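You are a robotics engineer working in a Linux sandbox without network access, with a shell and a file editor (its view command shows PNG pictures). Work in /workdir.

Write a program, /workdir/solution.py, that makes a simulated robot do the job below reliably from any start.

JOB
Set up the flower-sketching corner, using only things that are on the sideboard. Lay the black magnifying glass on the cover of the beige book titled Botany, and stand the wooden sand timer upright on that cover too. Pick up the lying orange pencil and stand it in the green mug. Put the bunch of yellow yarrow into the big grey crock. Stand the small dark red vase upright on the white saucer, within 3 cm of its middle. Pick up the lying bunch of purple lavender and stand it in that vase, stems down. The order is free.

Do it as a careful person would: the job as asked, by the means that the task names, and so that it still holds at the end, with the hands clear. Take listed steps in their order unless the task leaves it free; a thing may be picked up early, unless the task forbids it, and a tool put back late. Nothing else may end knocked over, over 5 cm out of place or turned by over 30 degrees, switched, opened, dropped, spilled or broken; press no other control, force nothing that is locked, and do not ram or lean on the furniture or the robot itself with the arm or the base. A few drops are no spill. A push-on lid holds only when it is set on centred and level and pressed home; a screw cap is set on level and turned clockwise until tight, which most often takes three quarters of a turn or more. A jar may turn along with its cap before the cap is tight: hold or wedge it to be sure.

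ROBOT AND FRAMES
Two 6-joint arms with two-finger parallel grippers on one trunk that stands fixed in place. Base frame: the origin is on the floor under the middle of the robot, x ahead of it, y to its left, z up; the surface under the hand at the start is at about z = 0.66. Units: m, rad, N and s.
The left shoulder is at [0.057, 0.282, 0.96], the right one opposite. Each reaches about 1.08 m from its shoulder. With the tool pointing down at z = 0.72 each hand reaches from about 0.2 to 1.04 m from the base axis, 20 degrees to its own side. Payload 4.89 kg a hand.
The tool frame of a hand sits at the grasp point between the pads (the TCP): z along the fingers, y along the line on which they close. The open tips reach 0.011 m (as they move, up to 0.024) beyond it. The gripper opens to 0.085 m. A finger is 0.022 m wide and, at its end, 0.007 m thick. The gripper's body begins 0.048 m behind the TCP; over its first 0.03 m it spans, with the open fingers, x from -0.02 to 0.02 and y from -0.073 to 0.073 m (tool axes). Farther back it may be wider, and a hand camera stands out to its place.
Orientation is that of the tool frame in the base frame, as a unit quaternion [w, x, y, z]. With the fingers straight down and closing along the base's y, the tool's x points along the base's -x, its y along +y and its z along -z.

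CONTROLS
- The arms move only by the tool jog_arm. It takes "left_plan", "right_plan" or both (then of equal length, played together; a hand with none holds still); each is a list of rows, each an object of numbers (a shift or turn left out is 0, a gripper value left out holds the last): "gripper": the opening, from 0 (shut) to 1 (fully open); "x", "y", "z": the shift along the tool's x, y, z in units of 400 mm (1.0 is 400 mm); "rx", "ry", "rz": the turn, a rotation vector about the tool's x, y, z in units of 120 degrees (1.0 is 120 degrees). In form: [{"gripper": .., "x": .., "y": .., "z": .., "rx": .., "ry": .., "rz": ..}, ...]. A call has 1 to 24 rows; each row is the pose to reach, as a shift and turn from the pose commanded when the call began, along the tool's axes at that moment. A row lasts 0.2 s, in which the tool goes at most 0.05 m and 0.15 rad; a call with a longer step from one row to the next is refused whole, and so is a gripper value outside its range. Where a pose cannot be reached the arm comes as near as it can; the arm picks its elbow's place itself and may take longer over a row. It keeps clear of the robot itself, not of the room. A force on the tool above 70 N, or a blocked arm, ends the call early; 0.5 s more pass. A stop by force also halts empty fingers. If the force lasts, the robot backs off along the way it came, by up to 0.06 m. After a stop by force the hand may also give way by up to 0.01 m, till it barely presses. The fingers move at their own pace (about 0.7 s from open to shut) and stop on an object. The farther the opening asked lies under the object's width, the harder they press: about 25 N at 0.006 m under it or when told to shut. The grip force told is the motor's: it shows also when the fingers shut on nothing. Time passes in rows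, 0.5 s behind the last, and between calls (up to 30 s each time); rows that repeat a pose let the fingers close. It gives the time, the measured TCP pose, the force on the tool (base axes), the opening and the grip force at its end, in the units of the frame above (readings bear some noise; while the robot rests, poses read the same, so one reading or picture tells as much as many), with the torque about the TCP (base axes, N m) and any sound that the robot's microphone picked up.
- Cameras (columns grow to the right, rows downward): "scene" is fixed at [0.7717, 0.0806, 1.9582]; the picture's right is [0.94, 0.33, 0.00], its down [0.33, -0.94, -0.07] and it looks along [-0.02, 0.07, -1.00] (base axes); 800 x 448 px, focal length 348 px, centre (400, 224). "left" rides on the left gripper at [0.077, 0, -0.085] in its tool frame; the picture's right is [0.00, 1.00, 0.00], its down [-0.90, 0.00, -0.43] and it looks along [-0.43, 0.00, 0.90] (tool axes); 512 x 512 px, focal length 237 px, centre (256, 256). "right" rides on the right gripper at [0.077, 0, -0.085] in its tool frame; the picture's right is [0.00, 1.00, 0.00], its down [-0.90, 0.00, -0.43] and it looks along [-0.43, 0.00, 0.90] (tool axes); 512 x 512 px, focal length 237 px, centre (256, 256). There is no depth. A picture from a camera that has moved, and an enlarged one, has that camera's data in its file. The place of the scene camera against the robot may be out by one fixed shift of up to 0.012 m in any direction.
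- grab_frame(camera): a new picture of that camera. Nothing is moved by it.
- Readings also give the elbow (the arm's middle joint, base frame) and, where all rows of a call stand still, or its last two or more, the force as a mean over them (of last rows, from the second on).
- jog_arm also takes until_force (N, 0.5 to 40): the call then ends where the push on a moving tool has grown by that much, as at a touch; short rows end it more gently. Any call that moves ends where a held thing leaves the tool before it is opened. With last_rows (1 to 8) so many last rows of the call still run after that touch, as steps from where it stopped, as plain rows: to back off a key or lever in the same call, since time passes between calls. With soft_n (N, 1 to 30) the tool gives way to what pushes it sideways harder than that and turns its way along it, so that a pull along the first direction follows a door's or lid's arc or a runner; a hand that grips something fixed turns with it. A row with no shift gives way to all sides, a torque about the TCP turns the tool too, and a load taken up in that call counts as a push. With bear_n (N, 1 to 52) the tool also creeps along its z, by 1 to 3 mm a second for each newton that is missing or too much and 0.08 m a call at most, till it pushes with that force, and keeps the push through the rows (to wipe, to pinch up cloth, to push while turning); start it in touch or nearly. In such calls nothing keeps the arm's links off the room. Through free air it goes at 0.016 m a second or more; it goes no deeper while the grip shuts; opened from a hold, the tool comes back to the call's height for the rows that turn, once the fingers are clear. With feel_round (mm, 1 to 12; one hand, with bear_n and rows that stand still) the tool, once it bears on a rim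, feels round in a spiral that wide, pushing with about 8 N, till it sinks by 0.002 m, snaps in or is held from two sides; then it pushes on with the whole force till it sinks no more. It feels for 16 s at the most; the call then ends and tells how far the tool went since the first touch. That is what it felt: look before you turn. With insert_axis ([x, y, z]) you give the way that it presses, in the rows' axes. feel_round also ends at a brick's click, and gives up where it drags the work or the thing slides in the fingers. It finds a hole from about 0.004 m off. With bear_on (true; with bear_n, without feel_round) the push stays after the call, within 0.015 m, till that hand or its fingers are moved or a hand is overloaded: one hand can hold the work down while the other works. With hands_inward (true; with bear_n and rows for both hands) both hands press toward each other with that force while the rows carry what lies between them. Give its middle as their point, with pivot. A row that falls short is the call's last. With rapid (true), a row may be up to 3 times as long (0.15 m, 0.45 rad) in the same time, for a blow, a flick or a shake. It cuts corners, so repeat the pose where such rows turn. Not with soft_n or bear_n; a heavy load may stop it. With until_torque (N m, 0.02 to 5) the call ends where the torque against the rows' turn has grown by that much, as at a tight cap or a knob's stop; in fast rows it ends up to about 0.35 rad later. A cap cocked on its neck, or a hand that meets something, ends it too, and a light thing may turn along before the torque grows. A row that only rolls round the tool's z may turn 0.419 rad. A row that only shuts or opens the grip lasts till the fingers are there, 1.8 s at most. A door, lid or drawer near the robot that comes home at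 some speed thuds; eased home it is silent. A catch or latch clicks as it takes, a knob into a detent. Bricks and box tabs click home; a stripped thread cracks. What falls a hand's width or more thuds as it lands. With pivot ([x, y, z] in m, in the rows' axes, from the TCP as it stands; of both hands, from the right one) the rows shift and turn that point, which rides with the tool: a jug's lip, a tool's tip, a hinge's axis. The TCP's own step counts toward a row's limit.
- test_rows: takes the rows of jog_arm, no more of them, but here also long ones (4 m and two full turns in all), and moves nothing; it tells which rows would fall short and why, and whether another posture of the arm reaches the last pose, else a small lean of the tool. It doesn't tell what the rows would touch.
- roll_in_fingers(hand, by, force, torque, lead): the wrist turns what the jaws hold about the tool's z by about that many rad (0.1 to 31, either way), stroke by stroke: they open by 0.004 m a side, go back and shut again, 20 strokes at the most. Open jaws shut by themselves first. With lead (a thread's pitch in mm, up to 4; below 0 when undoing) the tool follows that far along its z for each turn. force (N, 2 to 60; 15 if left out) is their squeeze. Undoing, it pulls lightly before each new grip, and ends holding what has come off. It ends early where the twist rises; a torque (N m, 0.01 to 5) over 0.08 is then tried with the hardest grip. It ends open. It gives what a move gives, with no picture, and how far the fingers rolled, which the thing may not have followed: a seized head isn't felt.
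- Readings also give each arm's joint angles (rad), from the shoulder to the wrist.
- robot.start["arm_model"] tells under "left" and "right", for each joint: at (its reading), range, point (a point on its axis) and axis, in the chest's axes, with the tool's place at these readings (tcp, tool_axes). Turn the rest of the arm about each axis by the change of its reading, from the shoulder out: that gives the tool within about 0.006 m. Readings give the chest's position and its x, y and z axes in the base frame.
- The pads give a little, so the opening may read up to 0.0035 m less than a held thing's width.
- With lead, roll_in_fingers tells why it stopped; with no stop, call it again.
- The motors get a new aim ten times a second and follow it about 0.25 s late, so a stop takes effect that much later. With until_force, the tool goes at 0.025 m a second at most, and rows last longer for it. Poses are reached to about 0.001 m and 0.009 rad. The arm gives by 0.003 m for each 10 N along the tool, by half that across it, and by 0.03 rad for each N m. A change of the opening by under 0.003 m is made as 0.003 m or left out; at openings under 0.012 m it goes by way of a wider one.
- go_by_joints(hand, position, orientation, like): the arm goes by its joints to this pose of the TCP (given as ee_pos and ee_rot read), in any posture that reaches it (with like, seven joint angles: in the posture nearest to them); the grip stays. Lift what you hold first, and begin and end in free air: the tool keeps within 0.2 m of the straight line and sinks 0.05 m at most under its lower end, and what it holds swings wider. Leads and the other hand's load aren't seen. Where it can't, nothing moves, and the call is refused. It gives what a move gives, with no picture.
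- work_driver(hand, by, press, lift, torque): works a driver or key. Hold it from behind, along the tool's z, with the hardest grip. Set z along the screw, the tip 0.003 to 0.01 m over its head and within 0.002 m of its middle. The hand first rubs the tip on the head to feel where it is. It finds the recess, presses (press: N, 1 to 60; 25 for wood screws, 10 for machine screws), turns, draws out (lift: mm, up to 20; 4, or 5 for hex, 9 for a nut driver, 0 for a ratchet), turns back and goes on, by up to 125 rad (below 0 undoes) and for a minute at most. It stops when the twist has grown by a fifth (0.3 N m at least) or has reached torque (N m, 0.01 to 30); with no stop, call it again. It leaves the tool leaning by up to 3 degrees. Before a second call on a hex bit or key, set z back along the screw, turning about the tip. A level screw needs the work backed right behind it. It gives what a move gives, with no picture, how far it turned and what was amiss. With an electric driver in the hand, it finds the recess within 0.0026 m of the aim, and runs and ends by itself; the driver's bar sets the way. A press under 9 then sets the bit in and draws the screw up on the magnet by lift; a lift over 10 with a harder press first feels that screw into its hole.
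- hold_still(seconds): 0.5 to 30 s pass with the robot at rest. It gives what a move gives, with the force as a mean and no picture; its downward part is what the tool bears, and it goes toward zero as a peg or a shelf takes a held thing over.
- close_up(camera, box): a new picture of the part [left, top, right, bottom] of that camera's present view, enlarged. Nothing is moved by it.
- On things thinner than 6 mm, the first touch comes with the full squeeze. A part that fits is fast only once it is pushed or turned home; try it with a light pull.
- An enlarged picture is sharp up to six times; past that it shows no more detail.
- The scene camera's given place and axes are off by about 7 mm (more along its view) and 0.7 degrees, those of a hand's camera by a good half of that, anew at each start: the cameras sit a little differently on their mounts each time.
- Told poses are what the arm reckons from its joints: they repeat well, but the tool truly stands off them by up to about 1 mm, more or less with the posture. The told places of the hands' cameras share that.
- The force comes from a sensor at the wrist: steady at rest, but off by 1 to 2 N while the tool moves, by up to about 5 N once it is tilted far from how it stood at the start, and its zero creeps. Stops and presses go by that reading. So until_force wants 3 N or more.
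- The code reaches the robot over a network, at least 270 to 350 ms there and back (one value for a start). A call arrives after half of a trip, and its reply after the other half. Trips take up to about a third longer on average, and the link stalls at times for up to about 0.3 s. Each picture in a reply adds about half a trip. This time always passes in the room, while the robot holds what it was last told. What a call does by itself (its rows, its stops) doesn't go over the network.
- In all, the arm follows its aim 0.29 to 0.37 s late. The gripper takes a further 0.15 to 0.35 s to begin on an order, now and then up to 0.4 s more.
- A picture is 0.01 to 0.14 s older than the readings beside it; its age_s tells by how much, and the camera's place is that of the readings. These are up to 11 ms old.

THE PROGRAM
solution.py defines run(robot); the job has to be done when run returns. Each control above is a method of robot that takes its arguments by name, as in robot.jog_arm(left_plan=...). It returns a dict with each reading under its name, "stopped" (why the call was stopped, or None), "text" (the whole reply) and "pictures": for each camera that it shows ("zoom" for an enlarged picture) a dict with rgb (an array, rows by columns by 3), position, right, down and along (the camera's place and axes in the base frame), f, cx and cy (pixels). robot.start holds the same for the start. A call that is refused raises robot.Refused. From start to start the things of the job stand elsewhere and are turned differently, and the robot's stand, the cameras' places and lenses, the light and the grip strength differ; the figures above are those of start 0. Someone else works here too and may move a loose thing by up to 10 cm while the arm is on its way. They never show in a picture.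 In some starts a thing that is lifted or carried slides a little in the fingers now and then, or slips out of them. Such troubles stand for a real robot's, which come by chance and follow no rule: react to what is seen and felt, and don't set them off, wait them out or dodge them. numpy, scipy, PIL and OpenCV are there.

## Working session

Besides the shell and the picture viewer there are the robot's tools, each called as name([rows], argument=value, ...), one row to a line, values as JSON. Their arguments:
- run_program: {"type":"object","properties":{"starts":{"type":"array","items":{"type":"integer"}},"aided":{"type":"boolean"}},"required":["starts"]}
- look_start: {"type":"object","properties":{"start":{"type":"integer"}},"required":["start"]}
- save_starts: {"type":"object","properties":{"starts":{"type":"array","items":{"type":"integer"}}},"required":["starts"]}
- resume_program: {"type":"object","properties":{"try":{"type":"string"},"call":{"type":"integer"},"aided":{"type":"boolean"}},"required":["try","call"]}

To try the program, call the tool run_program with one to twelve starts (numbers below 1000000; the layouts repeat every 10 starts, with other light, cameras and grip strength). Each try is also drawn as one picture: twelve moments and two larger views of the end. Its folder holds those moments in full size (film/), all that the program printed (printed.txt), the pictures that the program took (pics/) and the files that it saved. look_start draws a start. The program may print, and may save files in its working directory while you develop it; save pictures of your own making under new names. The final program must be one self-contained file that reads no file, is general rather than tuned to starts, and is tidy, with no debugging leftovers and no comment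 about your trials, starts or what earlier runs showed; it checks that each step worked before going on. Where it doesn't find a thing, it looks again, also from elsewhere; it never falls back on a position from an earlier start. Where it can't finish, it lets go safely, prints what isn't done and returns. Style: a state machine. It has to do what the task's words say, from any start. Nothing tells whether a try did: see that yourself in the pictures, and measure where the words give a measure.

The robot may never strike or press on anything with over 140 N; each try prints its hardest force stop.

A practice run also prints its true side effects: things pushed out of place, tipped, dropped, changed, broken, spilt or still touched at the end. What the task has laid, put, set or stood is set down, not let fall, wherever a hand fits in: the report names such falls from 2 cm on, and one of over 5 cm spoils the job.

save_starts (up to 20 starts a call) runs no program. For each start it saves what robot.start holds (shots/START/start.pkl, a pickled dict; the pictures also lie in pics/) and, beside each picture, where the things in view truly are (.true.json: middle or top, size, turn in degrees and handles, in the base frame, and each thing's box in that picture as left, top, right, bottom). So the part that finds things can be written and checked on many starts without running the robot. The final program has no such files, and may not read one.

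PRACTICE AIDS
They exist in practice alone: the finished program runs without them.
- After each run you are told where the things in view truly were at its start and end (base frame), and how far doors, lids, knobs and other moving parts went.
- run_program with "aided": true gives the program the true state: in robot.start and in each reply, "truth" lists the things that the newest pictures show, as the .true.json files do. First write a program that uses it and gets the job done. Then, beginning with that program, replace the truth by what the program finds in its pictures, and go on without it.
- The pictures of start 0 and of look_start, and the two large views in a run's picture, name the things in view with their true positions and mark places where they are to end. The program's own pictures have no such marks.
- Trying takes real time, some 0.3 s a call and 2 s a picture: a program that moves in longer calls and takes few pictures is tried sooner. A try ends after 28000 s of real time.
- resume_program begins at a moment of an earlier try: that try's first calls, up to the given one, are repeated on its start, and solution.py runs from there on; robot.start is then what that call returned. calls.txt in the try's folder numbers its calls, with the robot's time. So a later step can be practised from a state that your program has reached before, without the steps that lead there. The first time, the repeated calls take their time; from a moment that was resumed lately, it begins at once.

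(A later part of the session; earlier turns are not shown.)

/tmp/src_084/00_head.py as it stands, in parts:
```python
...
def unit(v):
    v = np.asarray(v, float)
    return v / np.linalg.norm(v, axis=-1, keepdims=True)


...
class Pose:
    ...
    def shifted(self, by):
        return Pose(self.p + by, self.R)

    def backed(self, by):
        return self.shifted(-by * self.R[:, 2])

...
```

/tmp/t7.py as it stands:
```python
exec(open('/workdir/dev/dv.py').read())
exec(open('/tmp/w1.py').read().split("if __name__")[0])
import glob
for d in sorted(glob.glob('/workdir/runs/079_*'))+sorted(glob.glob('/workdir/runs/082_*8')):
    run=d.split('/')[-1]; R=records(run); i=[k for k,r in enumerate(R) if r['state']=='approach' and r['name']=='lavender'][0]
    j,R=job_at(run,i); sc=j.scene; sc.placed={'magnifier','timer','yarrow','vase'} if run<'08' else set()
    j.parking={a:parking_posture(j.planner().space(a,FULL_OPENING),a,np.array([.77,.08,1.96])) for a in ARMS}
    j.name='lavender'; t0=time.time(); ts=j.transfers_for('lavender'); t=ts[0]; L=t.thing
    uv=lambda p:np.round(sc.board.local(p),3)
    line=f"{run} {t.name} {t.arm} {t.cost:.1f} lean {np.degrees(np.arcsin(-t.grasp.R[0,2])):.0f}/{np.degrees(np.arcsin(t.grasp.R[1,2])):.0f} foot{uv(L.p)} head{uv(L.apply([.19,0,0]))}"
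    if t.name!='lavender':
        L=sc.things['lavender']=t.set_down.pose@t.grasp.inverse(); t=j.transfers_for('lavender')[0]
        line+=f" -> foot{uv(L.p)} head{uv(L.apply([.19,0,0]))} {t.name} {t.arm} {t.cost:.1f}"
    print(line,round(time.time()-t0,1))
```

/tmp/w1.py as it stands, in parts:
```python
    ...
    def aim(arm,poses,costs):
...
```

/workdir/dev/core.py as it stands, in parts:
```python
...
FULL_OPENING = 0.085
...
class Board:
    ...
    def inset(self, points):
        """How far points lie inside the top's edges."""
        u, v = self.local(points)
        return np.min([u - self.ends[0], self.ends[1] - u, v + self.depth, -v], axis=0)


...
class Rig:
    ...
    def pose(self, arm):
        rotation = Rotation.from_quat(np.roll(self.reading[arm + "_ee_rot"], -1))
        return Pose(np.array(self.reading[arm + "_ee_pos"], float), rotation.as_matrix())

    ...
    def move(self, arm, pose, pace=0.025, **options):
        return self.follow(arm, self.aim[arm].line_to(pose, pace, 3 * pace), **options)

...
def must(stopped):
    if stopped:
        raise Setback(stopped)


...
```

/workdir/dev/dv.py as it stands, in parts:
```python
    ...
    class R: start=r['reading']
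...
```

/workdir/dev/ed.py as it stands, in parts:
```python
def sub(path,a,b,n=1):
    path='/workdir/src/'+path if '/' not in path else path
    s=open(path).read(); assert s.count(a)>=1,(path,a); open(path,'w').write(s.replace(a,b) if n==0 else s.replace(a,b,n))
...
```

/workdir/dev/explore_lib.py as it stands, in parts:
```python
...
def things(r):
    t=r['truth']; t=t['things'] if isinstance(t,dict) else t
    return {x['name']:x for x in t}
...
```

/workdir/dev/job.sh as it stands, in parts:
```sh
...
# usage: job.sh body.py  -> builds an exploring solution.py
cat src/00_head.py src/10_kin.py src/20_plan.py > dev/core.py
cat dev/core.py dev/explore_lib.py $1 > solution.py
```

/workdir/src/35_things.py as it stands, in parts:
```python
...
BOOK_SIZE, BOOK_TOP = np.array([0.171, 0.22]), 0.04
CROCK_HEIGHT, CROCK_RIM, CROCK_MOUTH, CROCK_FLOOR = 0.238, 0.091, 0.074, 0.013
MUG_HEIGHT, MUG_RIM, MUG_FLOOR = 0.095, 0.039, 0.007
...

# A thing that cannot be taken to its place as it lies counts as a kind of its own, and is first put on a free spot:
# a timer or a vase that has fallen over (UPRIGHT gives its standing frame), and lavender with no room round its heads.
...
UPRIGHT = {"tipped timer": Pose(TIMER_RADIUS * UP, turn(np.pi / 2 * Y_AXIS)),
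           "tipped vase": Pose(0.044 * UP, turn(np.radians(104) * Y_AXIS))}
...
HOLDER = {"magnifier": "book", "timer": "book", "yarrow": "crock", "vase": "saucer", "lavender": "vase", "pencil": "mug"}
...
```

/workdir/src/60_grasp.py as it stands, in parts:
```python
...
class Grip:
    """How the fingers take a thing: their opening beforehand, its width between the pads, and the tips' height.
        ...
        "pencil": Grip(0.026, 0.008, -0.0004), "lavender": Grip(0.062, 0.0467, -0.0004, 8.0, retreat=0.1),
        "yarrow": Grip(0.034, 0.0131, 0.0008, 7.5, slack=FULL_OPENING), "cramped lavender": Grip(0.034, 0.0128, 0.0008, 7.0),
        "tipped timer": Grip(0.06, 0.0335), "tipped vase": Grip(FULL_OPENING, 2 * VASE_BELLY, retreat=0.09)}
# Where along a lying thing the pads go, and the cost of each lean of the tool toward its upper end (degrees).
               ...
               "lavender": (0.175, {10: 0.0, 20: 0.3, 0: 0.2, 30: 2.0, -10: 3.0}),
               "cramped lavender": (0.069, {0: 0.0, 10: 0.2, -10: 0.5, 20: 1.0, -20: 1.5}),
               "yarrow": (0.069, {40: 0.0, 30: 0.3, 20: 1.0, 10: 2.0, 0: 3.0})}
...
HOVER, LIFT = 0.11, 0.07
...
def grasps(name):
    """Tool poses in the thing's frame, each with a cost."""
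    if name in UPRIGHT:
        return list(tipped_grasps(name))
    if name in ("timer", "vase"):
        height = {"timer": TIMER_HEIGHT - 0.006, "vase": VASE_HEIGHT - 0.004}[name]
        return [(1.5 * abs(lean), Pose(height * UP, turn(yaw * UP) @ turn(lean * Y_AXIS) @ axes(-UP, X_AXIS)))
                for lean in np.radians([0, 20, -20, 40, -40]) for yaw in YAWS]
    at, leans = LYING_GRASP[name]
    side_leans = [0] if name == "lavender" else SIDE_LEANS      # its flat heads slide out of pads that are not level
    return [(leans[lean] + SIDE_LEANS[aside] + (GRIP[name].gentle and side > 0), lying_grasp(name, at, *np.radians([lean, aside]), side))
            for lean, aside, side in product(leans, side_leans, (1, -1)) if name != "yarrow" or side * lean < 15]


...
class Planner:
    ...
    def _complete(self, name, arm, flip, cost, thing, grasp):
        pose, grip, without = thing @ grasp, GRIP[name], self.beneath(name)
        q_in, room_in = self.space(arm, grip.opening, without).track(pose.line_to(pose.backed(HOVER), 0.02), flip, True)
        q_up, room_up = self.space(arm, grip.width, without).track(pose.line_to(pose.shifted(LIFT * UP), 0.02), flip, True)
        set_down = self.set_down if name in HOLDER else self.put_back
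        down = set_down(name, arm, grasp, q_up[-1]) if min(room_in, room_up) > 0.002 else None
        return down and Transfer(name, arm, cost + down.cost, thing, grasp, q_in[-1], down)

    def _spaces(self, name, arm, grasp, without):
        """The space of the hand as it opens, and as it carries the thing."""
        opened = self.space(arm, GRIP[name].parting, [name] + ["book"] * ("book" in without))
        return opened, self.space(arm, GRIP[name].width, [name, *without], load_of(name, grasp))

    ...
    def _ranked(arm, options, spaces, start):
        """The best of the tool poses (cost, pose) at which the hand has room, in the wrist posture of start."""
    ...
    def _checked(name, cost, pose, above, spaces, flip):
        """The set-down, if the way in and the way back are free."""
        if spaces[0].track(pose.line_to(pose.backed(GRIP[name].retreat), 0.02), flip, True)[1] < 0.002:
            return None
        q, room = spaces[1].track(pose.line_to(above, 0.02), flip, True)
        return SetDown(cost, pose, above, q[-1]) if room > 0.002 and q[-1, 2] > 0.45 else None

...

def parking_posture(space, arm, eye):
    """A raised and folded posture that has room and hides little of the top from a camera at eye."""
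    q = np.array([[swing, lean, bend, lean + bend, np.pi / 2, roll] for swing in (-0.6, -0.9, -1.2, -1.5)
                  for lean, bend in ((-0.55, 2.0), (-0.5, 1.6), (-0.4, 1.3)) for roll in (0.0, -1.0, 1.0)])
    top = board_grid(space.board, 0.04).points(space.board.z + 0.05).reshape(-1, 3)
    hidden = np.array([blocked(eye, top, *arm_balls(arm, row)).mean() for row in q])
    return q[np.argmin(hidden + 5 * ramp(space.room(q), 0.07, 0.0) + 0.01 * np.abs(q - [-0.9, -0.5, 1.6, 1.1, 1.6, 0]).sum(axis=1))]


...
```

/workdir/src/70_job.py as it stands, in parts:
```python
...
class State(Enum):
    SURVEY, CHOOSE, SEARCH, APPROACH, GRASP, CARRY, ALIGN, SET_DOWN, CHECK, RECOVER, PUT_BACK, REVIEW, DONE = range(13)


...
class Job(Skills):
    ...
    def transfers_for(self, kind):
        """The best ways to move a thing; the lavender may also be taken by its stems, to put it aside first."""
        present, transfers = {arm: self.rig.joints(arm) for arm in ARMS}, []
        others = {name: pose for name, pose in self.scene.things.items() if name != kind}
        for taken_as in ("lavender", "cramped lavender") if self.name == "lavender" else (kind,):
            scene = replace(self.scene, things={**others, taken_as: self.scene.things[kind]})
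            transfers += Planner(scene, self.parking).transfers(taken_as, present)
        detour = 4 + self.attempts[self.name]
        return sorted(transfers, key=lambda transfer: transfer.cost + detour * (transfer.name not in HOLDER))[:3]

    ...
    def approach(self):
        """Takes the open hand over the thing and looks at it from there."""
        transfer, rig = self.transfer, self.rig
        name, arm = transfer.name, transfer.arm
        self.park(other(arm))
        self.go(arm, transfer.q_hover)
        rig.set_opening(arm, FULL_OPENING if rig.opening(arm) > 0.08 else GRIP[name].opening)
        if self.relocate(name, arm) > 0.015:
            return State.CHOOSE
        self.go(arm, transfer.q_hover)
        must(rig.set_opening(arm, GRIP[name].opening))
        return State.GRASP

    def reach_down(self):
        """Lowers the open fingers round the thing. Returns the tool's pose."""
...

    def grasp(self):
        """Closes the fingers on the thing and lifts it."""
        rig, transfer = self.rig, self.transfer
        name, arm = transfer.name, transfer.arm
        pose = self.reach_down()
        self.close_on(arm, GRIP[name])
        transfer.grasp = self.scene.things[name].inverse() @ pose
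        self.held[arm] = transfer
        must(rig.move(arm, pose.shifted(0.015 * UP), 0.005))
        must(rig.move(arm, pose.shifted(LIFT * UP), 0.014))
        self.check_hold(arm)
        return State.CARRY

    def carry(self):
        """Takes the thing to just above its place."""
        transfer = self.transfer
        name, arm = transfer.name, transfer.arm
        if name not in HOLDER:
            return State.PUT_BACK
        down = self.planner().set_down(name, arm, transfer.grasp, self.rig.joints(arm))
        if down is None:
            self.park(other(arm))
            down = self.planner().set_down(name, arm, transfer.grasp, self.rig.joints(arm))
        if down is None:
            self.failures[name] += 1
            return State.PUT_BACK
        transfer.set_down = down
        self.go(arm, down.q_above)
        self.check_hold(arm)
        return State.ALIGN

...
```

run_program(starts=[150,151,152,153,154,155,156,157,158,159,168,178])

```text
start 150: the program ran to its end; ended at 423 s after 212 calls; force stops 0; side effects: none; picture: runs/084_start150/film.png
truly, at the start (base frame, m): magnifying glass middle [0.772, 0.004, 0.664], turned 54.0 degrees; botany book middle [0.773, -0.237, 0.696], turned -36.0 degrees; sand timer middle [0.727, 0.198, 0.7], turned 89.0 degrees; pencil middle [0.276, 0.162, 0.664], turned 45.0 degrees; yarrow bunch middle [0.435, 0.211, 0.678], turned -49.0 degrees; stoneware crock middle [0.969, -0.066, 0.779], turned 126.0 degrees; glazed vase middle [0.616, 0.067, 0.715], turned 80.0 degrees; saucer middle [0.489, -0.094, 0.669], turned -133.0 degrees; lavender bunch middle [0.525, 0.402, 0.671], turned 161.0 degrees; red vase top [0.616, 0.067, 0.665], turned 80.0 degrees
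truly, at the end (base frame, m): magnifying glass middle [0.794, -0.21, 0.704], turned -30.0 degrees; botany book middle [0.773, -0.237, 0.696], turned -36.0 degrees; sand timer middle [0.756, -0.266, 0.74], turned 60.0 degrees; pencil middle [0.361, 0.588, 0.739], turned -134.0 degrees; mug top [0.371, 0.572, 0.667], turned -111.0 degrees; yarrow bunch middle [0.961, -0.068, 0.747], turned -138.0 degrees; stoneware crock middle [0.969, -0.066, 0.779], turned 126.0 degrees; glazed vase middle [0.489, -0.094, 0.72], turned 80.0 degrees; saucer middle [0.489, -0.094, 0.669], turned -133.0 degrees; lavender bunch middle [0.486, -0.089, 0.783], turned -95.0 degrees; red vase top [0.489, -0.094, 0.67], turned 80.0 degrees
truly, parts that move: right sideboard door turns from 0 (shut) to 100 (open) degrees: 0 at the start, 0 to 0 on the way, 0 at the end; middle sideboard door turns from 0 (shut) to 100 (open) degrees: 0 at the start, 0 to 0 on the way, 0 at the end

start 151: the program ran to its end; ended at 496 s after 236 calls; force stops 0; side effects: none; picture: runs/084_start151/film.png
truly, at the start (base frame, m): magnifying glass middle [0.595, -0.245, 0.664], turned 53.0 degrees; botany book middle [0.773, -0.308, 0.696], turned -36.0 degrees; sand timer middle [0.749, 0.071, 0.7], turned 141.0 degrees; pencil middle [0.276, 0.091, 0.664], turned 45.0 degrees; mug top [0.484, 0.394, 0.667], turned -175.0 degrees; yarrow bunch middle [0.435, 0.14, 0.678], turned -49.0 degrees; stoneware crock middle [0.902, -0.113, 0.779], turned -45.0 degrees; glazed vase middle [0.791, 0.004, 0.715], turned -107.0 degrees; saucer middle [0.504, -0.127, 0.669], turned 92.0 degrees; lavender bunch middle [0.6, 0.255, 0.671], turned 138.0 degrees
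truly, at the end (base frame, m): magnifying glass middle [0.752, -0.336, 0.704], turned -30.0 degrees; botany book middle [0.773, -0.308, 0.696], turned -36.0 degrees; sand timer middle [0.795, -0.28, 0.74], turned 129.0 degrees; pencil middle [0.493, 0.414, 0.742], turned -77.0 degrees; mug top [0.484, 0.394, 0.667], turned -175.0 degrees; yarrow bunch middle [0.926, -0.134, 0.768], turned 136.0 degrees; stoneware crock middle [0.902, -0.113, 0.779], turned -45.0 degrees; glazed vase middle [0.506, -0.124, 0.72], turned -110.0 degrees; saucer middle [0.504, -0.127, 0.669], turned 92.0 degrees; lavender bunch middle [0.502, -0.119, 0.783], turned -122.0 degrees; red vase top [0.506, -0.124, 0.67], turned -110.0 degrees
truly, parts that move: right sideboard door turns from 0 (shut) to 100 (open) degrees: 0 at the start, 0 to 0 on the way, 0 at the end; middle sideboard door turns from 0 (shut) to 100 (open) degrees: 0 at the start, 0 to 0 on the way, 0 at the end
carry: stopped in row 1 (right hand): the held thing left the tool; th | carry: stopped in row 9 (right hand): the held thing left the tool; th | carry: stopped in row 4 (right hand): the held thing left the tool; th

start 152: the program ran to its end; ended at 458 s after 222 calls; force stops 0; side effects: none; picture: runs/084_start152/film.png
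truly, at the start (base frame, m): magnifying glass middle [0.609, -0.114, 0.664], turned 29.0 degrees; botany book middle [0.809, -0.272, 0.696], turned -36.0 degrees; sand timer middle [0.742, 0.152, 0.7], turned -59.0 degrees; pencil middle [0.312, 0.127, 0.664], turned 45.0 degrees; mug top [0.604, 0.356, 0.667], turned 152.0 degrees; yarrow bunch middle [0.471, 0.176, 0.678], turned -49.0 degrees; stoneware crock middle [0.989, -0.078, 0.779], turned 47.0 degrees; glazed vase middle [0.7, 0.021, 0.715], turned 92.0 degrees; saucer middle [0.545, -0.01, 0.669], turned -45.0 degrees; lavender bunch middle [0.582, 0.224, 0.671], turned -45.0 degrees
truly, at the end (base frame, m): magnifying glass middle [0.788, -0.301, 0.704], turned -30.0 degrees; botany book middle [0.809, -0.272, 0.696], turned -36.0 degrees; sand timer middle [0.834, -0.247, 0.74], turned -93.0 degrees; pencil middle [0.611, 0.373, 0.739], turned 141.0 degrees; mug top [0.604, 0.356, 0.667], turned 152.0 degrees; yarrow bunch middle [0.992, -0.07, 0.756], turned -36.0 degrees; stoneware crock middle [0.989, -0.078, 0.779], turned 47.0 degrees; glazed vase middle [0.544, -0.011, 0.72], turned 91.0 degrees; saucer middle [0.545, -0.01, 0.669], turned -45.0 degrees; lavender bunch middle [0.54, -0.007, 0.782], turned -138.0 degrees; red vase top [0.544, -0.011, 0.67], turned 91.0 degrees
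truly, parts that move: right sideboard door turns from 0 (shut) to 100 (open) degrees: 0 at the start, 0 to 0 on the way, 0 at the end; middle sideboard door turns from 0 (shut) to 100 (open) degrees: 0 at the start, 0 to 0 on the way, 0 at the end
grasp: a finger landed on something

start 153: the program ran to its end; ended at 411 s after 199 calls; force stops 0; side effects: none; picture: runs/084_start153/film.png
truly, at the start (base frame, m): magnifying glass middle [0.676, -0.169, 0.664], turned -132.0 degrees; botany book middle [0.809, -0.343, 0.696], turned -36.0 degrees; sand timer middle [0.652, -0.033, 0.7], turned -114.0 degrees; pencil middle [0.312, 0.056, 0.664], turned 45.0 degrees; mug top [0.452, 0.363, 0.667], turned 151.0 degrees; yarrow bunch middle [0.471, 0.105, 0.678], turned -49.0 degrees; stoneware crock middle [0.938, -0.148, 0.779], turned -45.0 degrees; glazed vase middle [0.779, 0.105, 0.715], turned 58.0 degrees; saucer middle [0.503, -0.156, 0.669], turned -63.0 degrees; lavender bunch middle [0.624, 0.198, 0.671], turned 127.0 degrees; red vase top [0.779, 0.105, 0.665], turned 58.0 degrees
truly, at the end (base frame, m): magnifying glass middle [0.789, -0.372, 0.704], turned 150.0 degrees; botany book middle [0.809, -0.343, 0.696], turned -36.0 degrees; sand timer middle [0.831, -0.316, 0.74], turned -144.0 degrees; pencil middle [0.438, 0.379, 0.742], turned -26.0 degrees; mug top [0.452, 0.363, 0.667], turned 151.0 degrees; yarrow bunch middle [0.966, -0.126, 0.766], turned -57.0 degrees; stoneware crock middle [0.938, -0.148, 0.779], turned -45.0 degrees; glazed vase middle [0.502, -0.156, 0.72], turned 43.0 degrees; saucer middle [0.503, -0.156, 0.669], turned -63.0 degrees; lavender bunch middle [0.502, -0.162, 0.778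], turned 124.0 degrees; red vase top [0.502, -0.156, 0.67], turned 43.0 degrees
truly, parts that move: right sideboard door turns from 0 (shut) to 100 (open) degrees: 0 at the start, 0 to 0 on the way, 0 at the end; middle sideboard door turns from 0 (shut) to 100 (open) degrees: 0 at the start, 0 to 0 on the way, 0 at the end

start 154: the program ran to its end; ended at 436 s after 217 calls; force stops 0; side effects: none; picture: runs/084_start154/film.png
truly, at the start (base frame, m): magnifying glass middle [0.525, -0.178, 0.664], turned 170.0 degrees; botany book middle [0.738, -0.272, 0.696], turned -36.0 degrees; sand timer middle [0.791, 0.07, 0.7], turned 2.0 degrees; pencil middle [0.241, 0.127, 0.664], turned 45.0 degrees; mug top [0.476, 0.414, 0.667], turned -138.0 degrees; yarrow bunch middle [0.4, 0.176, 0.678], turned -49.0 degrees; stoneware crock middle [0.867, -0.077, 0.779], turned -45.0 degrees; glazed vase middle [0.636, 0.108, 0.715], turned 106.0 degrees; saucer middle [0.541, 0.005, 0.669], turned -64.0 degrees; lavender bunch middle [0.518, 0.228, 0.671], turned -52.0 degrees; red vase top [0.636, 0.108, 0.665], turned 106.0 degrees; mug middle [0.463, 0.402, 0.707], turned -138.0 degrees
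truly, at the end (base frame, m): magnifying glass middle [0.718, -0.302, 0.704], turned 150.0 degrees; botany book middle [0.738, -0.272, 0.696], turned -36.0 degrees; sand timer middle [0.762, -0.246, 0.74], turned -28.0 degrees; pencil middle [0.489, 0.425, 0.74], turned 145.0 degrees; mug top [0.476, 0.414, 0.667], turned -138.0 degrees; yarrow bunch middle [0.87, -0.064, 0.746], turned 20.0 degrees; stoneware crock middle [0.867, -0.077, 0.779], turned -45.0 degrees; glazed vase middle [0.54, 0.005, 0.72], turned 106.0 degrees; saucer middle [0.541, 0.005, 0.669], turned -64.0 degrees; lavender bunch middle [0.537, 0.008, 0.781], turned -147.0 degrees; red vase top [0.54, 0.005, 0.67], turned 106.0 degrees
truly, parts that move: right sideboard door turns from 0 (shut) to 100 (open) degrees: 0 at the start, 0 to 0 on the way, 0 at the end

start 155: the program ran to its end; ended at 460 s after 224 calls; force stops 0; side effects: none; picture: runs/084_start155/film.png
truly, at the start (base frame, m): magnifying glass middle [0.42, -0.177, 0.664], turned -146.0 degrees; botany book middle [0.479, -0.415, 0.696], turned -81.0 degrees; sand timer middle [0.699, -0.134, 0.7], turned -176.0 degrees; pencil middle [0.41, 0.219, 0.664], turned 0.0 degrees; mug top [0.768, 0.438, 0.667], turned 170.0 degrees; yarrow bunch middle [0.557, 0.142, 0.678], turned -94.0 degrees; stoneware crock middle [0.708, -0.368, 0.779], turned -90.0 degrees; glazed vase middle [0.597, -0.21, 0.715], turned 13.0 degrees; saucer middle [0.575, -0.063, 0.669], turned 164.0 degrees; lavender bunch middle [0.764, 0.052, 0.671], turned 115.0 degrees; red vase top [0.597, -0.21, 0.665], turned 13.0 degrees
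truly, at the end (base frame, m): magnifying glass middle [0.514, -0.411, 0.704], turned 105.0 degrees; botany book middle [0.479, -0.415, 0.696], turned -81.0 degrees; sand timer middle [0.446, -0.422, 0.74], turned 161.0 degrees; pencil middle [0.783, 0.425, 0.739], turned 107.0 degrees; mug top [0.768, 0.438, 0.667], turned 170.0 degrees; yarrow bunch middle [0.703, -0.431, 0.758], turned -92.0 degrees; stoneware crock middle [0.718, -0.433, 0.779], turned -88.0 degrees; glazed vase middle [0.578, -0.06, 0.72], turned 26.0 degrees; saucer middle [0.575, -0.063, 0.669], turned 164.0 degrees; lavender bunch middle [0.575, -0.055, 0.779], turned -46.0 degrees; red vase top [0.578, -0.06, 0.67], turned 26.0 degrees
truly, parts that move: right sideboard door turns from 0 (shut) to 100 (open) degrees: 0 at the start, 0 to 0 on the way, 0 at the end; middle sideboard door turns from 0 (shut) to 100 (open) degrees: 0 at the start, 0 to 0 on the way, 0 at the end

start 156: the program ran to its end; ended at 442 s after 228 calls; force stops 0; side effects: none; picture: runs/084_start156/film.png
truly, at the start (base frame, m): magnifying glass middle [0.467, -0.169, 0.664], turned 126.0 degrees; botany book middle [0.738, -0.272, 0.696], turned -36.0 degrees; sand timer middle [0.68, 0.204, 0.7], turned 46.0 degrees; pencil middle [0.241, 0.127, 0.664], turned 45.0 degrees; mug top [0.36, 0.435, 0.667], turned 14.0 degrees; yarrow bunch middle [0.4, 0.176, 0.678], turned -49.0 degrees; stoneware crock middle [0.867, -0.077, 0.779], turned -45.0 degrees; glazed vase middle [0.733, 0.033, 0.715], turned -32.0 degrees; saucer middle [0.525, -0.052, 0.669], turned -142.0 degrees; lavender bunch middle [0.535, 0.198, 0.671], turned 139.0 degrees
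truly, at the end (base frame, m): magnifying glass middle [0.719, -0.301, 0.704], turned 135.0 degrees; botany book middle [0.738, -0.272, 0.696], turned -36.0 degrees; sand timer middle [0.761, -0.245, 0.74], turned 18.0 degrees; pencil middle [0.353, 0.453, 0.739], turned 138.0 degrees; mug top [0.36, 0.435, 0.667], turned 14.0 degrees; yarrow bunch middle [0.895, -0.09, 0.763], turned -120.0 degrees; stoneware crock middle [0.867, -0.077, 0.779], turned -45.0 degrees; glazed vase middle [0.524, -0.05, 0.72], turned -40.0 degrees; saucer middle [0.525, -0.052, 0.669], turned -141.0 degrees; lavender bunch middle [0.527, -0.054, 0.781], turned 76.0 degrees; red vase top [0.524, -0.05, 0.67], turned -40.0 degrees
truly, parts that move: right sideboard door turns from 0 (shut) to 100 (open) degrees: 0 at the start, 0 to 0 on the way, 0 at the end; middle sideboard door turns from 0 (shut) to 100 (open) degrees: 0 at the start, 0 to 0 on the way, 0 at the end
grasp: stopped in row 4 (right hand): the held thing left the tool; th

start 157: the program ran to its end; ended at 418 s after 212 calls; force stops 0; side effects: none; picture: runs/084_start157/film.png
truly, at the start (base frame, m): magnifying glass middle [0.691, -0.131, 0.664], turned 42.0 degrees; botany book middle [0.809, -0.343, 0.696], turned -36.0 degrees; sand timer middle [0.569, -0.001, 0.7], turned 66.0 degrees; pencil middle [0.312, 0.056, 0.664], turned 45.0 degrees; mug top [0.429, 0.415, 0.667], turned -77.0 degrees; yarrow bunch middle [0.471, 0.105, 0.678], turned -49.0 degrees; stoneware crock middle [0.938, -0.148, 0.779], turned -45.0 degrees; glazed vase middle [0.747, 0.082, 0.715], turned -53.0 degrees; saucer middle [0.45, -0.109, 0.669], turned -65.0 degrees; lavender bunch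 middle [0.609, 0.2, 0.671], turned 125.0 degrees
truly, at the end (base frame, m): magnifying glass middle [0.789, -0.371, 0.704], turned -30.0 degrees; botany book middle [0.809, -0.343, 0.696], turned -36.0 degrees; sand timer middle [0.831, -0.315, 0.74], turned 37.0 degrees; pencil middle [0.424, 0.433, 0.739], turned 148.0 degrees; mug top [0.429, 0.415, 0.667], turned -77.0 degrees; yarrow bunch middle [0.939, -0.137, 0.745], turned 47.0 degrees; stoneware crock middle [0.938, -0.148, 0.779], turned -45.0 degrees; glazed vase middle [0.449, -0.108, 0.72], turned -53.0 degrees; saucer middle [0.45, -0.109, 0.669], turned -65.0 degrees; lavender bunch middle [0.453, -0.113, 0.783], turned 27.0 degrees; red vase top [0.449, -0.108, 0.67], turned -53.0 degrees
truly, parts that move: right sideboard door turns from 0 (shut) to 100 (open) degrees: 0 at the start, 0 to 0 on the way, 0 at the end; middle sideboard door turns from 0 (shut) to 100 (open) degrees: 0 at the start, 0 to 0 on the way, 0 at the end

start 158: the program ran to its end; ended at 759 s after 369 calls; force stops 0; side effects: none; picture: runs/084_start158/film.png
truly, at the start (base frame, m): magnifying glass middle [0.691, -0.126, 0.664], turned 154.0 degrees; botany book middle [0.809, -0.272, 0.696], turned -36.0 degrees; sand timer middle [0.879, 0.053, 0.7], turned 141.0 degrees; pencil middle [0.312, 0.127, 0.664], turned 45.0 degrees; mug top [0.443, 0.47, 0.667], turned 152.0 degrees; yarrow bunch middle [0.471, 0.176, 0.678], turned -49.0 degrees; stoneware crock middle [0.938, -0.077, 0.779], turned -45.0 degrees; glazed vase middle [0.788, 0.003, 0.715], turned 177.0 degrees; saucer middle [0.561, -0.022, 0.669], turned 129.0 degrees; lavender bunch middle [0.702, 0.225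, 0.671], turned -25.0 degrees
truly, at the end (base frame, m): magnifying glass middle [0.789, -0.302, 0.704], turned 150.0 degrees; botany book middle [0.809, -0.272, 0.696], turned -36.0 degrees; sand timer middle [0.829, -0.244, 0.74], turned 126.0 degrees; pencil middle [0.451, 0.49, 0.742], turned 38.0 degrees; mug top [0.443, 0.47, 0.667], turned 152.0 degrees; yarrow bunch middle [0.946, -0.075, 0.747], turned 34.0 degrees; stoneware crock middle [0.938, -0.077, 0.779], turned -45.0 degrees; glazed vase middle [0.559, -0.021, 0.72], turned 152.0 degrees; saucer middle [0.561, -0.022, 0.669], turned 129.0 degrees; lavender bunch middle [0.558, -0.03, 0.784], turned -155.0 degrees; red vase top [0.559, -0.021, 0.67], turned 152.0 degrees
truly, parts that move: right sideboard door turns from 0 (shut) to 100 (open) degrees: 0 at the start, 0 to 0 on the way, 0 at the end; middle sideboard door turns from 0 (shut) to 100 (open) degrees: 0 at the start, 0 to 0 on the way, 0 at the end
grasp: stopped in row 4 (right hand): the held thing left the tool; th | grasp: the vase has been moved | grasp: the fingers did not close on the thing as expected | grasp: the fingers did not close on the thing as expected | grasp: the fingers did not close on the thing as expected | grasp: the fingers did not close on the thing as expected | set_down: the thing has left the fingers

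start 159: the program ran to its end; ended at 503 s after 250 calls; force stops 0; side effects: none; picture: runs/084_start159/film.png
truly, at the start (base frame, m): magnifying glass middle [0.431, -0.107, 0.664], turned 144.0 degrees; botany book middle [0.773, -0.308, 0.696], turned -36.0 degrees; sand timer middle [0.704, 0.071, 0.7], turned 149.0 degrees; pencil middle [0.276, 0.091, 0.664], turned 45.0 degrees; mug top [0.39, 0.442, 0.667], turned 39.0 degrees; yarrow bunch middle [0.435, 0.14, 0.678], turned -49.0 degrees; stoneware crock middle [0.902, -0.113, 0.779], turned -45.0 degrees; glazed vase middle [0.775, -0.01, 0.715], turned -84.0 degrees; saucer middle [0.552, -0.066, 0.669], turned -48.0 degrees; lavender bunch middle [0.616, 0.25, 0.671], turned -76.0 degrees
truly, at the end (base frame, m): magnifying glass middle [0.752, -0.338, 0.704], turned 135.0 degrees; botany book middle [0.773, -0.308, 0.696], turned -36.0 degrees; sand timer middle [0.795, -0.281, 0.74], turned 111.0 degrees; pencil middle [0.396, 0.46, 0.739], turned 144.0 degrees; mug top [0.39, 0.442, 0.667], turned 39.0 degrees; yarrow bunch middle [0.9, -0.092, 0.747], turned 26.0 degrees; stoneware crock middle [0.902, -0.113, 0.779], turned -45.0 degrees; glazed vase middle [0.553, -0.066, 0.72], turned -89.0 degrees; saucer middle [0.552, -0.066, 0.669], turned -48.0 degrees; lavender bunch middle [0.55, -0.062, 0.781], turned -150.0 degrees; red vase top [0.553, -0.066, 0.67], turned -89.0 degrees
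truly, parts that move: right sideboard door turns from 0 (shut) to 100 (open) degrees: 0 at the start, 0 to 0 on the way, 0 at the end
grasp: the yarrow has been moved | grasp: stopped in row 4 (left hand): the held thing left the tool; the

start 168: the program ran to its end; ended at 676 s after 342 calls; force stops 0; side effects: cut lavender broken; picture: runs/084_start168/film.png
truly, at the start (base frame, m): magnifying glass middle [0.691, -0.126, 0.664], turned 154.0 degrees; botany book middle [0.809, -0.272, 0.696], turned -36.0 degrees; sand timer middle [0.879, 0.053, 0.7], turned 141.0 degrees; pencil middle [0.312, 0.127, 0.664], turned 45.0 degrees; yarrow bunch middle [0.471, 0.176, 0.678], turned -49.0 degrees; stoneware crock middle [0.938, -0.077, 0.779], turned -45.0 degrees; glazed vase middle [0.788, 0.003, 0.715], turned 177.0 degrees; saucer middle [0.561, -0.022, 0.669], turned 129.0 degrees; lavender bunch middle [0.702, 0.225, 0.671], turned -25.0 degrees
truly, at the end (base frame, m): magnifying glass middle [0.79, -0.301, 0.704], turned 150.0 degrees; botany book middle [0.809, -0.272, 0.696], turned -36.0 degrees; sand timer middle [0.831, -0.245, 0.74], turned 125.0 degrees; pencil middle [0.452, 0.489, 0.742], turned 43.0 degrees; yarrow bunch middle [0.944, -0.063, 0.756], turned -26.0 degrees; stoneware crock middle [0.938, -0.077, 0.779], turned -45.0 degrees; glazed vase middle [0.56, -0.02, 0.72], turned 177.0 degrees; saucer middle [0.561, -0.022, 0.669], turned 129.0 degrees; lavender bunch middle [0.707, 0.231, 0.671], turned -23.0 degrees; red vase top [0.56, -0.02, 0.67], turned 177.0 degrees
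truly, parts that move: right sideboard door turns from 0 (shut) to 100 (open) degrees: 0 at the start, 0 to 0 on the way, 0 at the end; middle sideboard door turns from 0 (shut) to 100 (open) degrees: 0 at the start, 0 to 0 on the way, 0 at the end
grasp: the magnifier has been moved | grasp: the fingers did not close on the thing as expected | grasp: the fingers did not close on the thing as expected | grasp: the fingers did not close on the thing as expected | grasp: the fingers did not close on the thing as expected | grasp: the fingers did not close on the thing as expected | grasp: the fingers did not close on the thing as expected | Not done: the lavender stands in the vase

start 178: the program ran to its end; ended at 644 s after 345 calls; force stops 0; side effects: cut lavender broken; picture: runs/084_start178/film.png
truly, at the start (base frame, m): magnifying glass middle [0.691, -0.126, 0.664], turned 154.0 degrees; botany book middle [0.809, -0.272, 0.696], turned -36.0 degrees; sand timer middle [0.879, 0.053, 0.7], turned 141.0 degrees; pencil middle [0.312, 0.127, 0.664], turned 45.0 degrees; mug top [0.443, 0.47, 0.667], turned 152.0 degrees; yarrow bunch middle [0.471, 0.176, 0.678], turned -49.0 degrees; stoneware crock middle [0.938, -0.077, 0.779], turned -45.0 degrees; glazed vase middle [0.788, 0.003, 0.715], turned 177.0 degrees; saucer middle [0.561, -0.022, 0.669], turned 129.0 degrees; lavender bunch middle [0.702, 0.225, 0.671], turned -25.0 degrees
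truly, at the end (base frame, m): magnifying glass middle [0.787, -0.301, 0.704], turned 150.0 degrees; botany book middle [0.809, -0.272, 0.696], turned -36.0 degrees; sand timer middle [0.829, -0.245, 0.74], turned 126.0 degrees; pencil middle [0.45, 0.49, 0.742], turned -20.0 degrees; yarrow bunch middle [0.958, -0.092, 0.76], turned -128.0 degrees; stoneware crock middle [0.938, -0.077, 0.779], turned -45.0 degrees; glazed vase middle [0.559, -0.021, 0.72], turned 177.0 degrees; saucer middle [0.561, -0.022, 0.669], turned 129.0 degrees; lavender bunch middle [0.699, 0.217, 0.671], turned -30.0 degrees; red vase top [0.559, -0.021, 0.67], turned 177.0 degrees
truly, parts that move: right sideboard door turns from 0 (shut) to 100 (open) degrees: 0 at the start, 0 to 0 on the way, 0 at the end; middle sideboard door turns from 0 (shut) to 100 (open) degrees: 0 at the start, 0 to 0 on the way, 0 at the end
grasp: the fingers did not close on the thing as expected | grasp: the fingers did not close on the thing as expected | grasp: the fingers did not close on the thing as expected | grasp: the fingers did not close on the thing as expected | grasp: the fingers did not close on the thing as expected | grasp: the fingers did not close on the thing as expected | Not done: the lavender stands in the vase
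```

```bash
cd /workdir; cat dev/lg.sh; for s in 168 178 158; do echo == $s; awk '/plan cramped/{p=1} p' runs/084_start$s/log.txt | grep -v -e ' see ' -e 'SEARCH' -e RECOVER -e CHOOSE | cut -c1-130 | head -42; done
```

```text
#!/bin/bash
# compact log: lg.sh RUN [from] [to]
awk -v a=${2:-0} -v b=${3:-99999} '$1+0>=a && $1+0<=b' /workdir/runs/$1/log.txt | grep -v -e 'aim_camera True' -e 'holds (True' -e 'as much as was asked' -e ' board ' | sed -e 's/np.float64//g' -e 's/array//g' -e 's/  */ /g' | cut -c1-${W:-170}
== 168
 278.7   plan cramped lavender right flip 1.0 cost 1.6 lean 0 side -1.0 down [0.6173 0.1487 0.6855] cpu 0.4
 278.7 APPROACH cramped lavender call 134
 288.2 GRASP cramped lavender call 139
 293.9    ODD 143 jog_arm ['stopped in row 8 (right hand): the force on the tool changed by as much as was asked']
 297.6     feel_for_top 0.0013
 300.0     grip r 9.4: 9.2/0.3
 302.9     grip r 16.3: 16.0/0.1
 304.7     grip r 7.0: 8.8/5.2
 306.1     squeeze_gently 7.0>8.8/5.2
 306.1 SAY grasp: the fingers did not close on the thing as expected
 307.9     grip r 34.0: 34.0/0.2
 320.2   plan cramped lavender right flip 1.0 cost 2.1 lean 0 side -1.0 down [0.6173 0.1487 0.6855] cpu 0.3
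 320.2 APPROACH cramped lavender call 158
 336.6 GRASP cramped lavender call 163
 342.2    ODD 167 jog_arm ['stopped in row 8 (right hand): the force on the tool changed by as much as was asked']
 345.8     feel_for_top 0.0014
 348.1     grip r 9.4: 10.0/0.1
 351.1     grip r 16.0: 16.0/0.0
 352.7     grip r 6.7: 8.8/6.0
 354.0     squeeze_gently 6.7>8.8/5.3
 354.0 SAY grasp: the fingers did not close on the thing as expected
 355.6     grip r 34.0: 34.0/0.0
 367.7   plan cramped lavender right flip 1.0 cost 2.1 lean 0 side -1.0 down [0.6173 0.1487 0.6855] cpu 0.3
 367.7 APPROACH cramped lavender call 182
 384.1 GRASP cramped lavender call 187
 389.8    ODD 191 jog_arm ['stopped in row 7 (right hand): the force on the tool changed by as much as was asked']
 393.2     feel_for_top 0.0013
 395.4     grip r 9.4: 10.0/0.1
 398.4     grip r 16.0: 15.6/0.0
 400.0     grip r 6.7: 8.8/7.1
 401.4     squeeze_gently 6.7>8.8/6.6
 401.4 SAY grasp: the fingers did not close on the thing as expected
 403.4     grip r 34.0: 34.0/0.0
 415.7   plan cramped lavender right flip 1.0 cost 2.2 lean 10 side -1.0 down [0.5854 0.22   0.6871] cpu 0.4
 415.7 APPROACH cramped lavender call 206
 434.1 GRASP cramped lavender call 212
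 439.7    ODD 216 jog_arm ['stopped in row 8 (right hand): the force on the tool changed by as much as was asked']
 443.2     feel_for_top 0.0013
 445.8     grip r 9.4: 10.0/0.2
 448.7     grip r 16.0: 16.0/0.0
 450.3     grip r 6.7: 7.2/3.1
 453.1     grip r 14.5: 14.8/0.0
== 178
 246.1   plan cramped lavender right flip 1.0 cost 1.5 lean 0 side -1.0 down [0.6159 0.1456 0.6855] cpu 0.7
 246.1 APPROACH cramped lavender call 124
 253.9 GRASP cramped lavender call 128
 259.4    ODD 132 jog_arm ['stopped in row 8 (right hand): the force on the tool changed by as much as was asked']
 262.9     feel_for_top 0.0012
 265.3     grip r 9.8: 10.4/0.1
 268.1     grip r 16.7: 16.4/0.1
 269.7     grip r 7.4: 8.8/4.8
 272.5     grip r 16.0: 16.0/0.1
 274.0     grip r 6.7: 8.8/6.0
 275.3     squeeze_gently 6.7>8.8/6.1
 275.3 SAY grasp: the fingers did not close on the thing as expected
 276.8     grip r 34.0: 34.0/0.1
 288.8   plan cramped lavender right flip 1.0 cost 2.0 lean 0 side -1.0 down [0.6159 0.1456 0.6855] cpu 0.4
 288.8 APPROACH cramped lavender call 150
 305.1 GRASP cramped lavender call 155
 310.6    ODD 159 jog_arm ['stopped in row 8 (right hand): the force on the tool changed by as much as was asked']
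 314.0     feel_for_top 0.0013
 316.2     grip r 9.8: 10.0/0.0
 319.2     grip r 16.7: 16.8/0.1
 320.9     grip r 7.4: 6.8/16.5
 323.7     grip r 19.8: 20.0/0.1
 325.2     grip r 10.5: 10.8/0.1
 328.1     grip r 17.5: 18.0/0.0
 329.6     grip r 8.2: 8.8/1.8
 332.4     grip r 15.6: 15.2/0.1
 332.4     squeeze_gently 15.6>15.2/0.1
 332.4 SAY grasp: the fingers did not close on the thing as expected
 333.9     grip r 34.0: 34.4/0.1
 345.8   plan cramped lavender right flip 1.0 cost 2.0 lean 10 side -1.0 down [0.5841 0.2169 0.6871] cpu 0.3
 345.8 APPROACH cramped lavender call 181
 361.7 GRASP cramped lavender call 186
 367.0    ODD 190 jog_arm ['stopped in row 8 (right hand): the force on the tool changed by as much as was asked']
 370.4     feel_for_top 0.0011
 372.6     grip r 9.8: 10.4/0.1
 375.4     grip r 16.8: 16.4/0.1
 376.7     grip r 7.5: 7.6/1.5
 379.5     grip r 14.9: 15.2/0.1
 381.0     grip r 5.6: 5.6/15.1
 383.6     grip r 17.6: 18.0/0.1
 385.2     grip r 8.3: 8.0/0.0
 388.0     grip r 15.3: 15.2/0.0
== 158
 317.6   plan cramped lavender left flip 1.0 cost 1.9 lean 10 side -1.0 down [0.6125 0.1485 0.6871] cpu 0.3
 317.6 APPROACH cramped lavender call 156
 325.8 GRASP cramped lavender call 160
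 331.4    ODD 164 jog_arm ['stopped in row 5 (left hand): the force on the tool changed by as much as was asked']
 334.4     feel_for_top 0.0006
 337.0     grip l 9.0: 9.6/0.0
 339.9     grip l 15.3: 15.7/0.0
 341.3     grip l 6.0: 7.2/3.4
 344.2     grip l 13.7: 14.1/0.0
 345.9     grip l 4.4: 6.7/5.9
 347.2     squeeze_gently 4.4>6.7/6.4
 347.2 SAY grasp: the fingers did not close on the thing as expected
 348.8     grip l 34.0: 34.4/0.0
 361.7   plan cramped lavender right flip 1.0 cost 2.1 lean 10 side -1.0 down [0.5833 0.2183 0.6871] cpu 0.3
 361.7 APPROACH cramped lavender call 183
 380.1 GRASP cramped lavender call 189
 385.8    ODD 193 jog_arm ['stopped in row 5 (right hand): the force on the tool changed by as much as was asked']
 388.9     feel_for_top 0.0025
 391.4     grip r 9.0: 9.6/0.1
 394.6     grip r 15.3: 15.7/0.1
 396.2     grip r 6.0: 6.4/11.3
 397.5     squeeze_gently 6.0>6.4/11.8
 397.5 SAY grasp: the fingers did not close on the thing as expected
 399.3     grip r 34.0: 33.9/0.0
 411.4   plan cramped lavender right flip 1.0 cost 2.2 lean 0 side -1.0 down [0.6151 0.147  0.6855] cpu 0.3
 411.4 APPROACH cramped lavender call 208
 428.1 GRASP cramped lavender call 213
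 433.9    ODD 217 jog_arm ['stopped in row 6 (right hand): the force on the tool changed by as much as was asked']
 437.2     feel_for_top 0.0026
 439.6     grip r 9.0: 9.9/0.0
 442.4     grip r 15.3: 14.7/0.2
 444.0     grip r 6.0: 7.7/13.0
 445.3     squeeze_gently 6.0>6.7/12.3
 445.3 SAY grasp: the fingers did not close on the thing as expected
 447.2     grip r 34.0: 33.9/0.1
 459.3   plan cramped lavender right flip 1.0 cost 2.2 lean 0 side -1.0 down [0.6151 0.147  0.6855] cpu 0.4
 459.3 APPROACH cramped lavender call 232
 476.2 GRASP cramped lavender call 237
 482.1    ODD 241 jog_arm ['stopped in row 6 (right hand): the force on the tool changed by as much as was asked']
 485.4     feel_for_top 0.0024
 488.0     grip r 9.0: 8.8/0.7
 490.9     grip r 15.8: 15.7/0.1
```

```bash
cd /workdir; cat > /tmp/e4.py <<'EOF'
exec(open('/workdir/dev/ed.py').read())
sub('00_head.py','zzzz','zzzz') if 0 else None
sub('35_things.py','CROCK_HEIGHT, CROCK_RIM, CROCK_MOUTH, CROCK_FLOOR = 0.238, 0.091, 0.074, 0.013','CROCK_HEIGHT, CROCK_MOUTH = 0.238, 0.074')
sub('35_things.py','and is first put on a free spot:','and is first moved to a free spot:')
sub('60_grasp.py','''slack=FULL_OPENING), "cramped lavender": Grip(0.034, 0.0128, 0.0008, 7.0),
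''','''slack=FULL_OPENING), "cramped lavender": Grip(0.044, 0.044, 0.002, slack=0.0),
''')
sub('60_grasp.py','"cramped lavender": (0.069, {0: 0.0, 10: 0.2, -10: 0.5, 20: 1.0, -20: 1.5}),','"cramped lavender": (0.13, {0: 0.0, -10: 0.5, 10: 0.5, -20: 1.5, -30: 2.5}),')
sub('60_grasp.py','set_down = self.set_down if name in HOLDER else self.put_back','set_down = self.set_down if name in HOLDER else self.put_back if name in UPRIGHT else self.slide')
sub('60_grasp.py','''

def parking_posture''','''
    def slide(self, name, arm, grasp, start):
        """The end of a sideways push along the top, with its beginning as `above`; or None."""
        thing, spaces = self.scene.things[name], self._spaces(name, arm, grasp, [])
        first = thing @ grasp
        ends = [(20 * (0.08 - abs(way)), first.shifted(way * thing.R[:, 1])) for way in (0.08, -0.08, 0.05, -0.05)]
        options = [(cost, end) for cost, end in ends if self.scene.board.inset(end.p) > 0.09]
        downs = (self._checked(name, cost, end, first, spaces, np.sign(start[4]))
                 for cost, end in (self._ranked(arm, options, spaces, start) if options else []))
        return next(filter(None, downs), None)


def parking_posture''')
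sub('70_job.py','''    SURVEY, CHOOSE, SEARCH, APPROACH, GRASP, CARRY, ALIGN, SET_DOWN, CHECK, RECOVER, PUT_BACK, REVIEW, DONE = range(13)''',
'''    SURVEY, CHOOSE, SEARCH, APPROACH, SLIDE, GRASP, CARRY, ALIGN, SET_DOWN, CHECK, RECOVER, PUT_BACK, REVIEW, DONE = range(14)''')
sub('70_job.py','the lavender may also be taken by its stems, to put it aside first.','the lavender may also be pushed aside first.')
sub('70_job.py','''        return State.GRASP
''','''        return State.SLIDE if name == "cramped lavender" else State.GRASP
''')
sub('70_job.py','''    def grasp(self):''','''    def slide(self):
        """Pushes the lavender, which lies loose between the open fingers, to where there is room round its heads."""
        rig, arm, down = self.rig, self.transfer.arm, self.transfer.set_down
        way = down.pose.p - down.above.p
        rig.move(arm, self.reach_down().shifted(way), 0.005, until_force=6)
        rig.move(arm, rig.aim[arm].shifted(-0.006 * unit(way)), 0.005)
        must(rig.move(arm, rig.aim[arm].backed(HOVER), 0.012))
        self.wanted = self.name
        return State.SEARCH

    def grasp(self):''')
sub('70_job.py','''        if name not in HOLDER:
            return State.PUT_BACK''','''        if name in UPRIGHT:
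            return State.PUT_BACK''')
EOF
python3 /tmp/e4.py; bash dev/mk.sh; python3 /tmp/t7.py | cut -c1-200 | grep -e cramp -e 121; bash dev/sum.sh 084 | cut -c1-600 | grep -e ^151 -e ^152; W=150 dev/lg.sh 084_start158 500 700 | grep -v -e ' see ' | head -60
```

```text
079_start121 lavender left 2.6 lean 10/0 foot[-0.349 -0.064] head[-0.16  -0.071] 0.1
079_start128 cramped lavender right 2.2 lean -10/0 foot[-0.241 -0.103] head[-0.42  -0.038] -> foot[-0.269 -0.179] head[-0.447 -0.113] lavender right 2.5 0.2
079_start138 cramped lavender right 2.2 lean -10/0 foot[-0.242 -0.103] head[-0.421 -0.038] -> foot[-0.27  -0.178] head[-0.448 -0.113] lavender right 2.5 0.2
082_start148 cramped lavender right 2.3 lean -10/0 foot[-0.241 -0.102] head[-0.42  -0.037] -> foot[-0.269 -0.178] head[-0.447 -0.112] lavender right 1.7 0.4
082_start68 cramped lavender right 2.2 lean -10/0 foot[-0.242 -0.103] head[-0.42  -0.038] -> foot[-0.269 -0.178] head[-0.448 -0.113] lavender right 1.7 0.4
082_start78 cramped lavender right 2.2 lean -10/0 foot[-0.243 -0.103] head[-0.422 -0.038] -> foot[-0.27  -0.178] head[-0.449 -0.113] lavender right 1.7 0.4
151: L0.0021 L0.0017  191.7 ODD 89 ['row 9 (right hand): LEFT']  194.4 SAY carry: row 9 (right hand): LEFT  202.8 ODD 94 ['heard: thu', 'row 4 (right hand): LEFT']  204.4 SAY carry: row 4 (right hand): LEFT  209.2 holds (False, 0.0, 21.4) L0.0113 H2[2.9 4.4 4.7]1.1 H1[0.4 -0. 0.5]0.7 L0.002 H1[1.1 0.2 2.3]2.2 L-0.0001 
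152: L0.0004 L-0.0003  176.6 SAY grasp: a finger landed on something L-0.0008 L-0.0021 H2[-2.9 -4.2 8.6]3.3 H1[0.9 -0. 0.1]0.2 L0.002 H1[0.3 -0. 0.6]0.7 L0.0036 
 508.0 CHOOSE cramped lavender call 256
 508.0 plan lavender right flip 1.0 cost 10.2 lean 10 side 1.0 down [ 0.5603 -0.031 0.8338] cpu 0.4
 508.0 APPROACH lavender call 256
 527.3 GRASP lavender call 262
 536.3 feel_for_top 0.0025
 539.6 grip r 42.5: 45.1/7.1
 540.9 squeeze_gently 42.5>45.1/6.4
 544.6 CARRY lavender call 272
 559.5 ALIGN lavender call 276
 561.8 grip l 85.0: 85.1/0.1
 571.8 hang 2 shift in tool [-5.4 -2.1 1.6] turn 2.4 eyes [(124, (0.3)), (-169, (0.3))]
 575.4 hang 1 shift in tool [-1.3 -0.1 -0.1] turn 0.2 eyes [(-169, (0.3))]
 578.0 SET_DOWN lavender call 287
 578.0 ODD 288 jog_arm ['stopped in row 21 (right hand): the held thing left the tool']
 586.8 grip r 39.4: 38.7/0.0
 588.2 holds (False, 0.0387, 0.0)
 588.2 SAY set_down: the thing has left the fingers
 588.2 RECOVER lavender call 291
 592.0 grip r 36.3: 35.5/0.1
 593.3 holds (False, 0.0355, 0.1)
 594.9 grip r 62.0: 61.6/0.1
 599.9 SEARCH lavender call 296
 656.9 area purple scene #106 0.0
 670.5 grip r 85.0: 85.1/0.0
 672.4 area purple right #108 7.4
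 672.4 end search None cpu 27.2
 672.4 CHOOSE lavender call 322
 672.4 plan pencil right flip 1.0 cost 2.7 lean 0 side -1.0 down [0.4439 0.4766 0.7818] cpu 0.5
 672.4 APPROACH pencil call 322
 683.0 GRASP pencil call 327
 691.8 feel_for_top 0.0016
 694.3 grip r 0.0: 8.3/22.8
 697.9 CARRY pencil call 336
```

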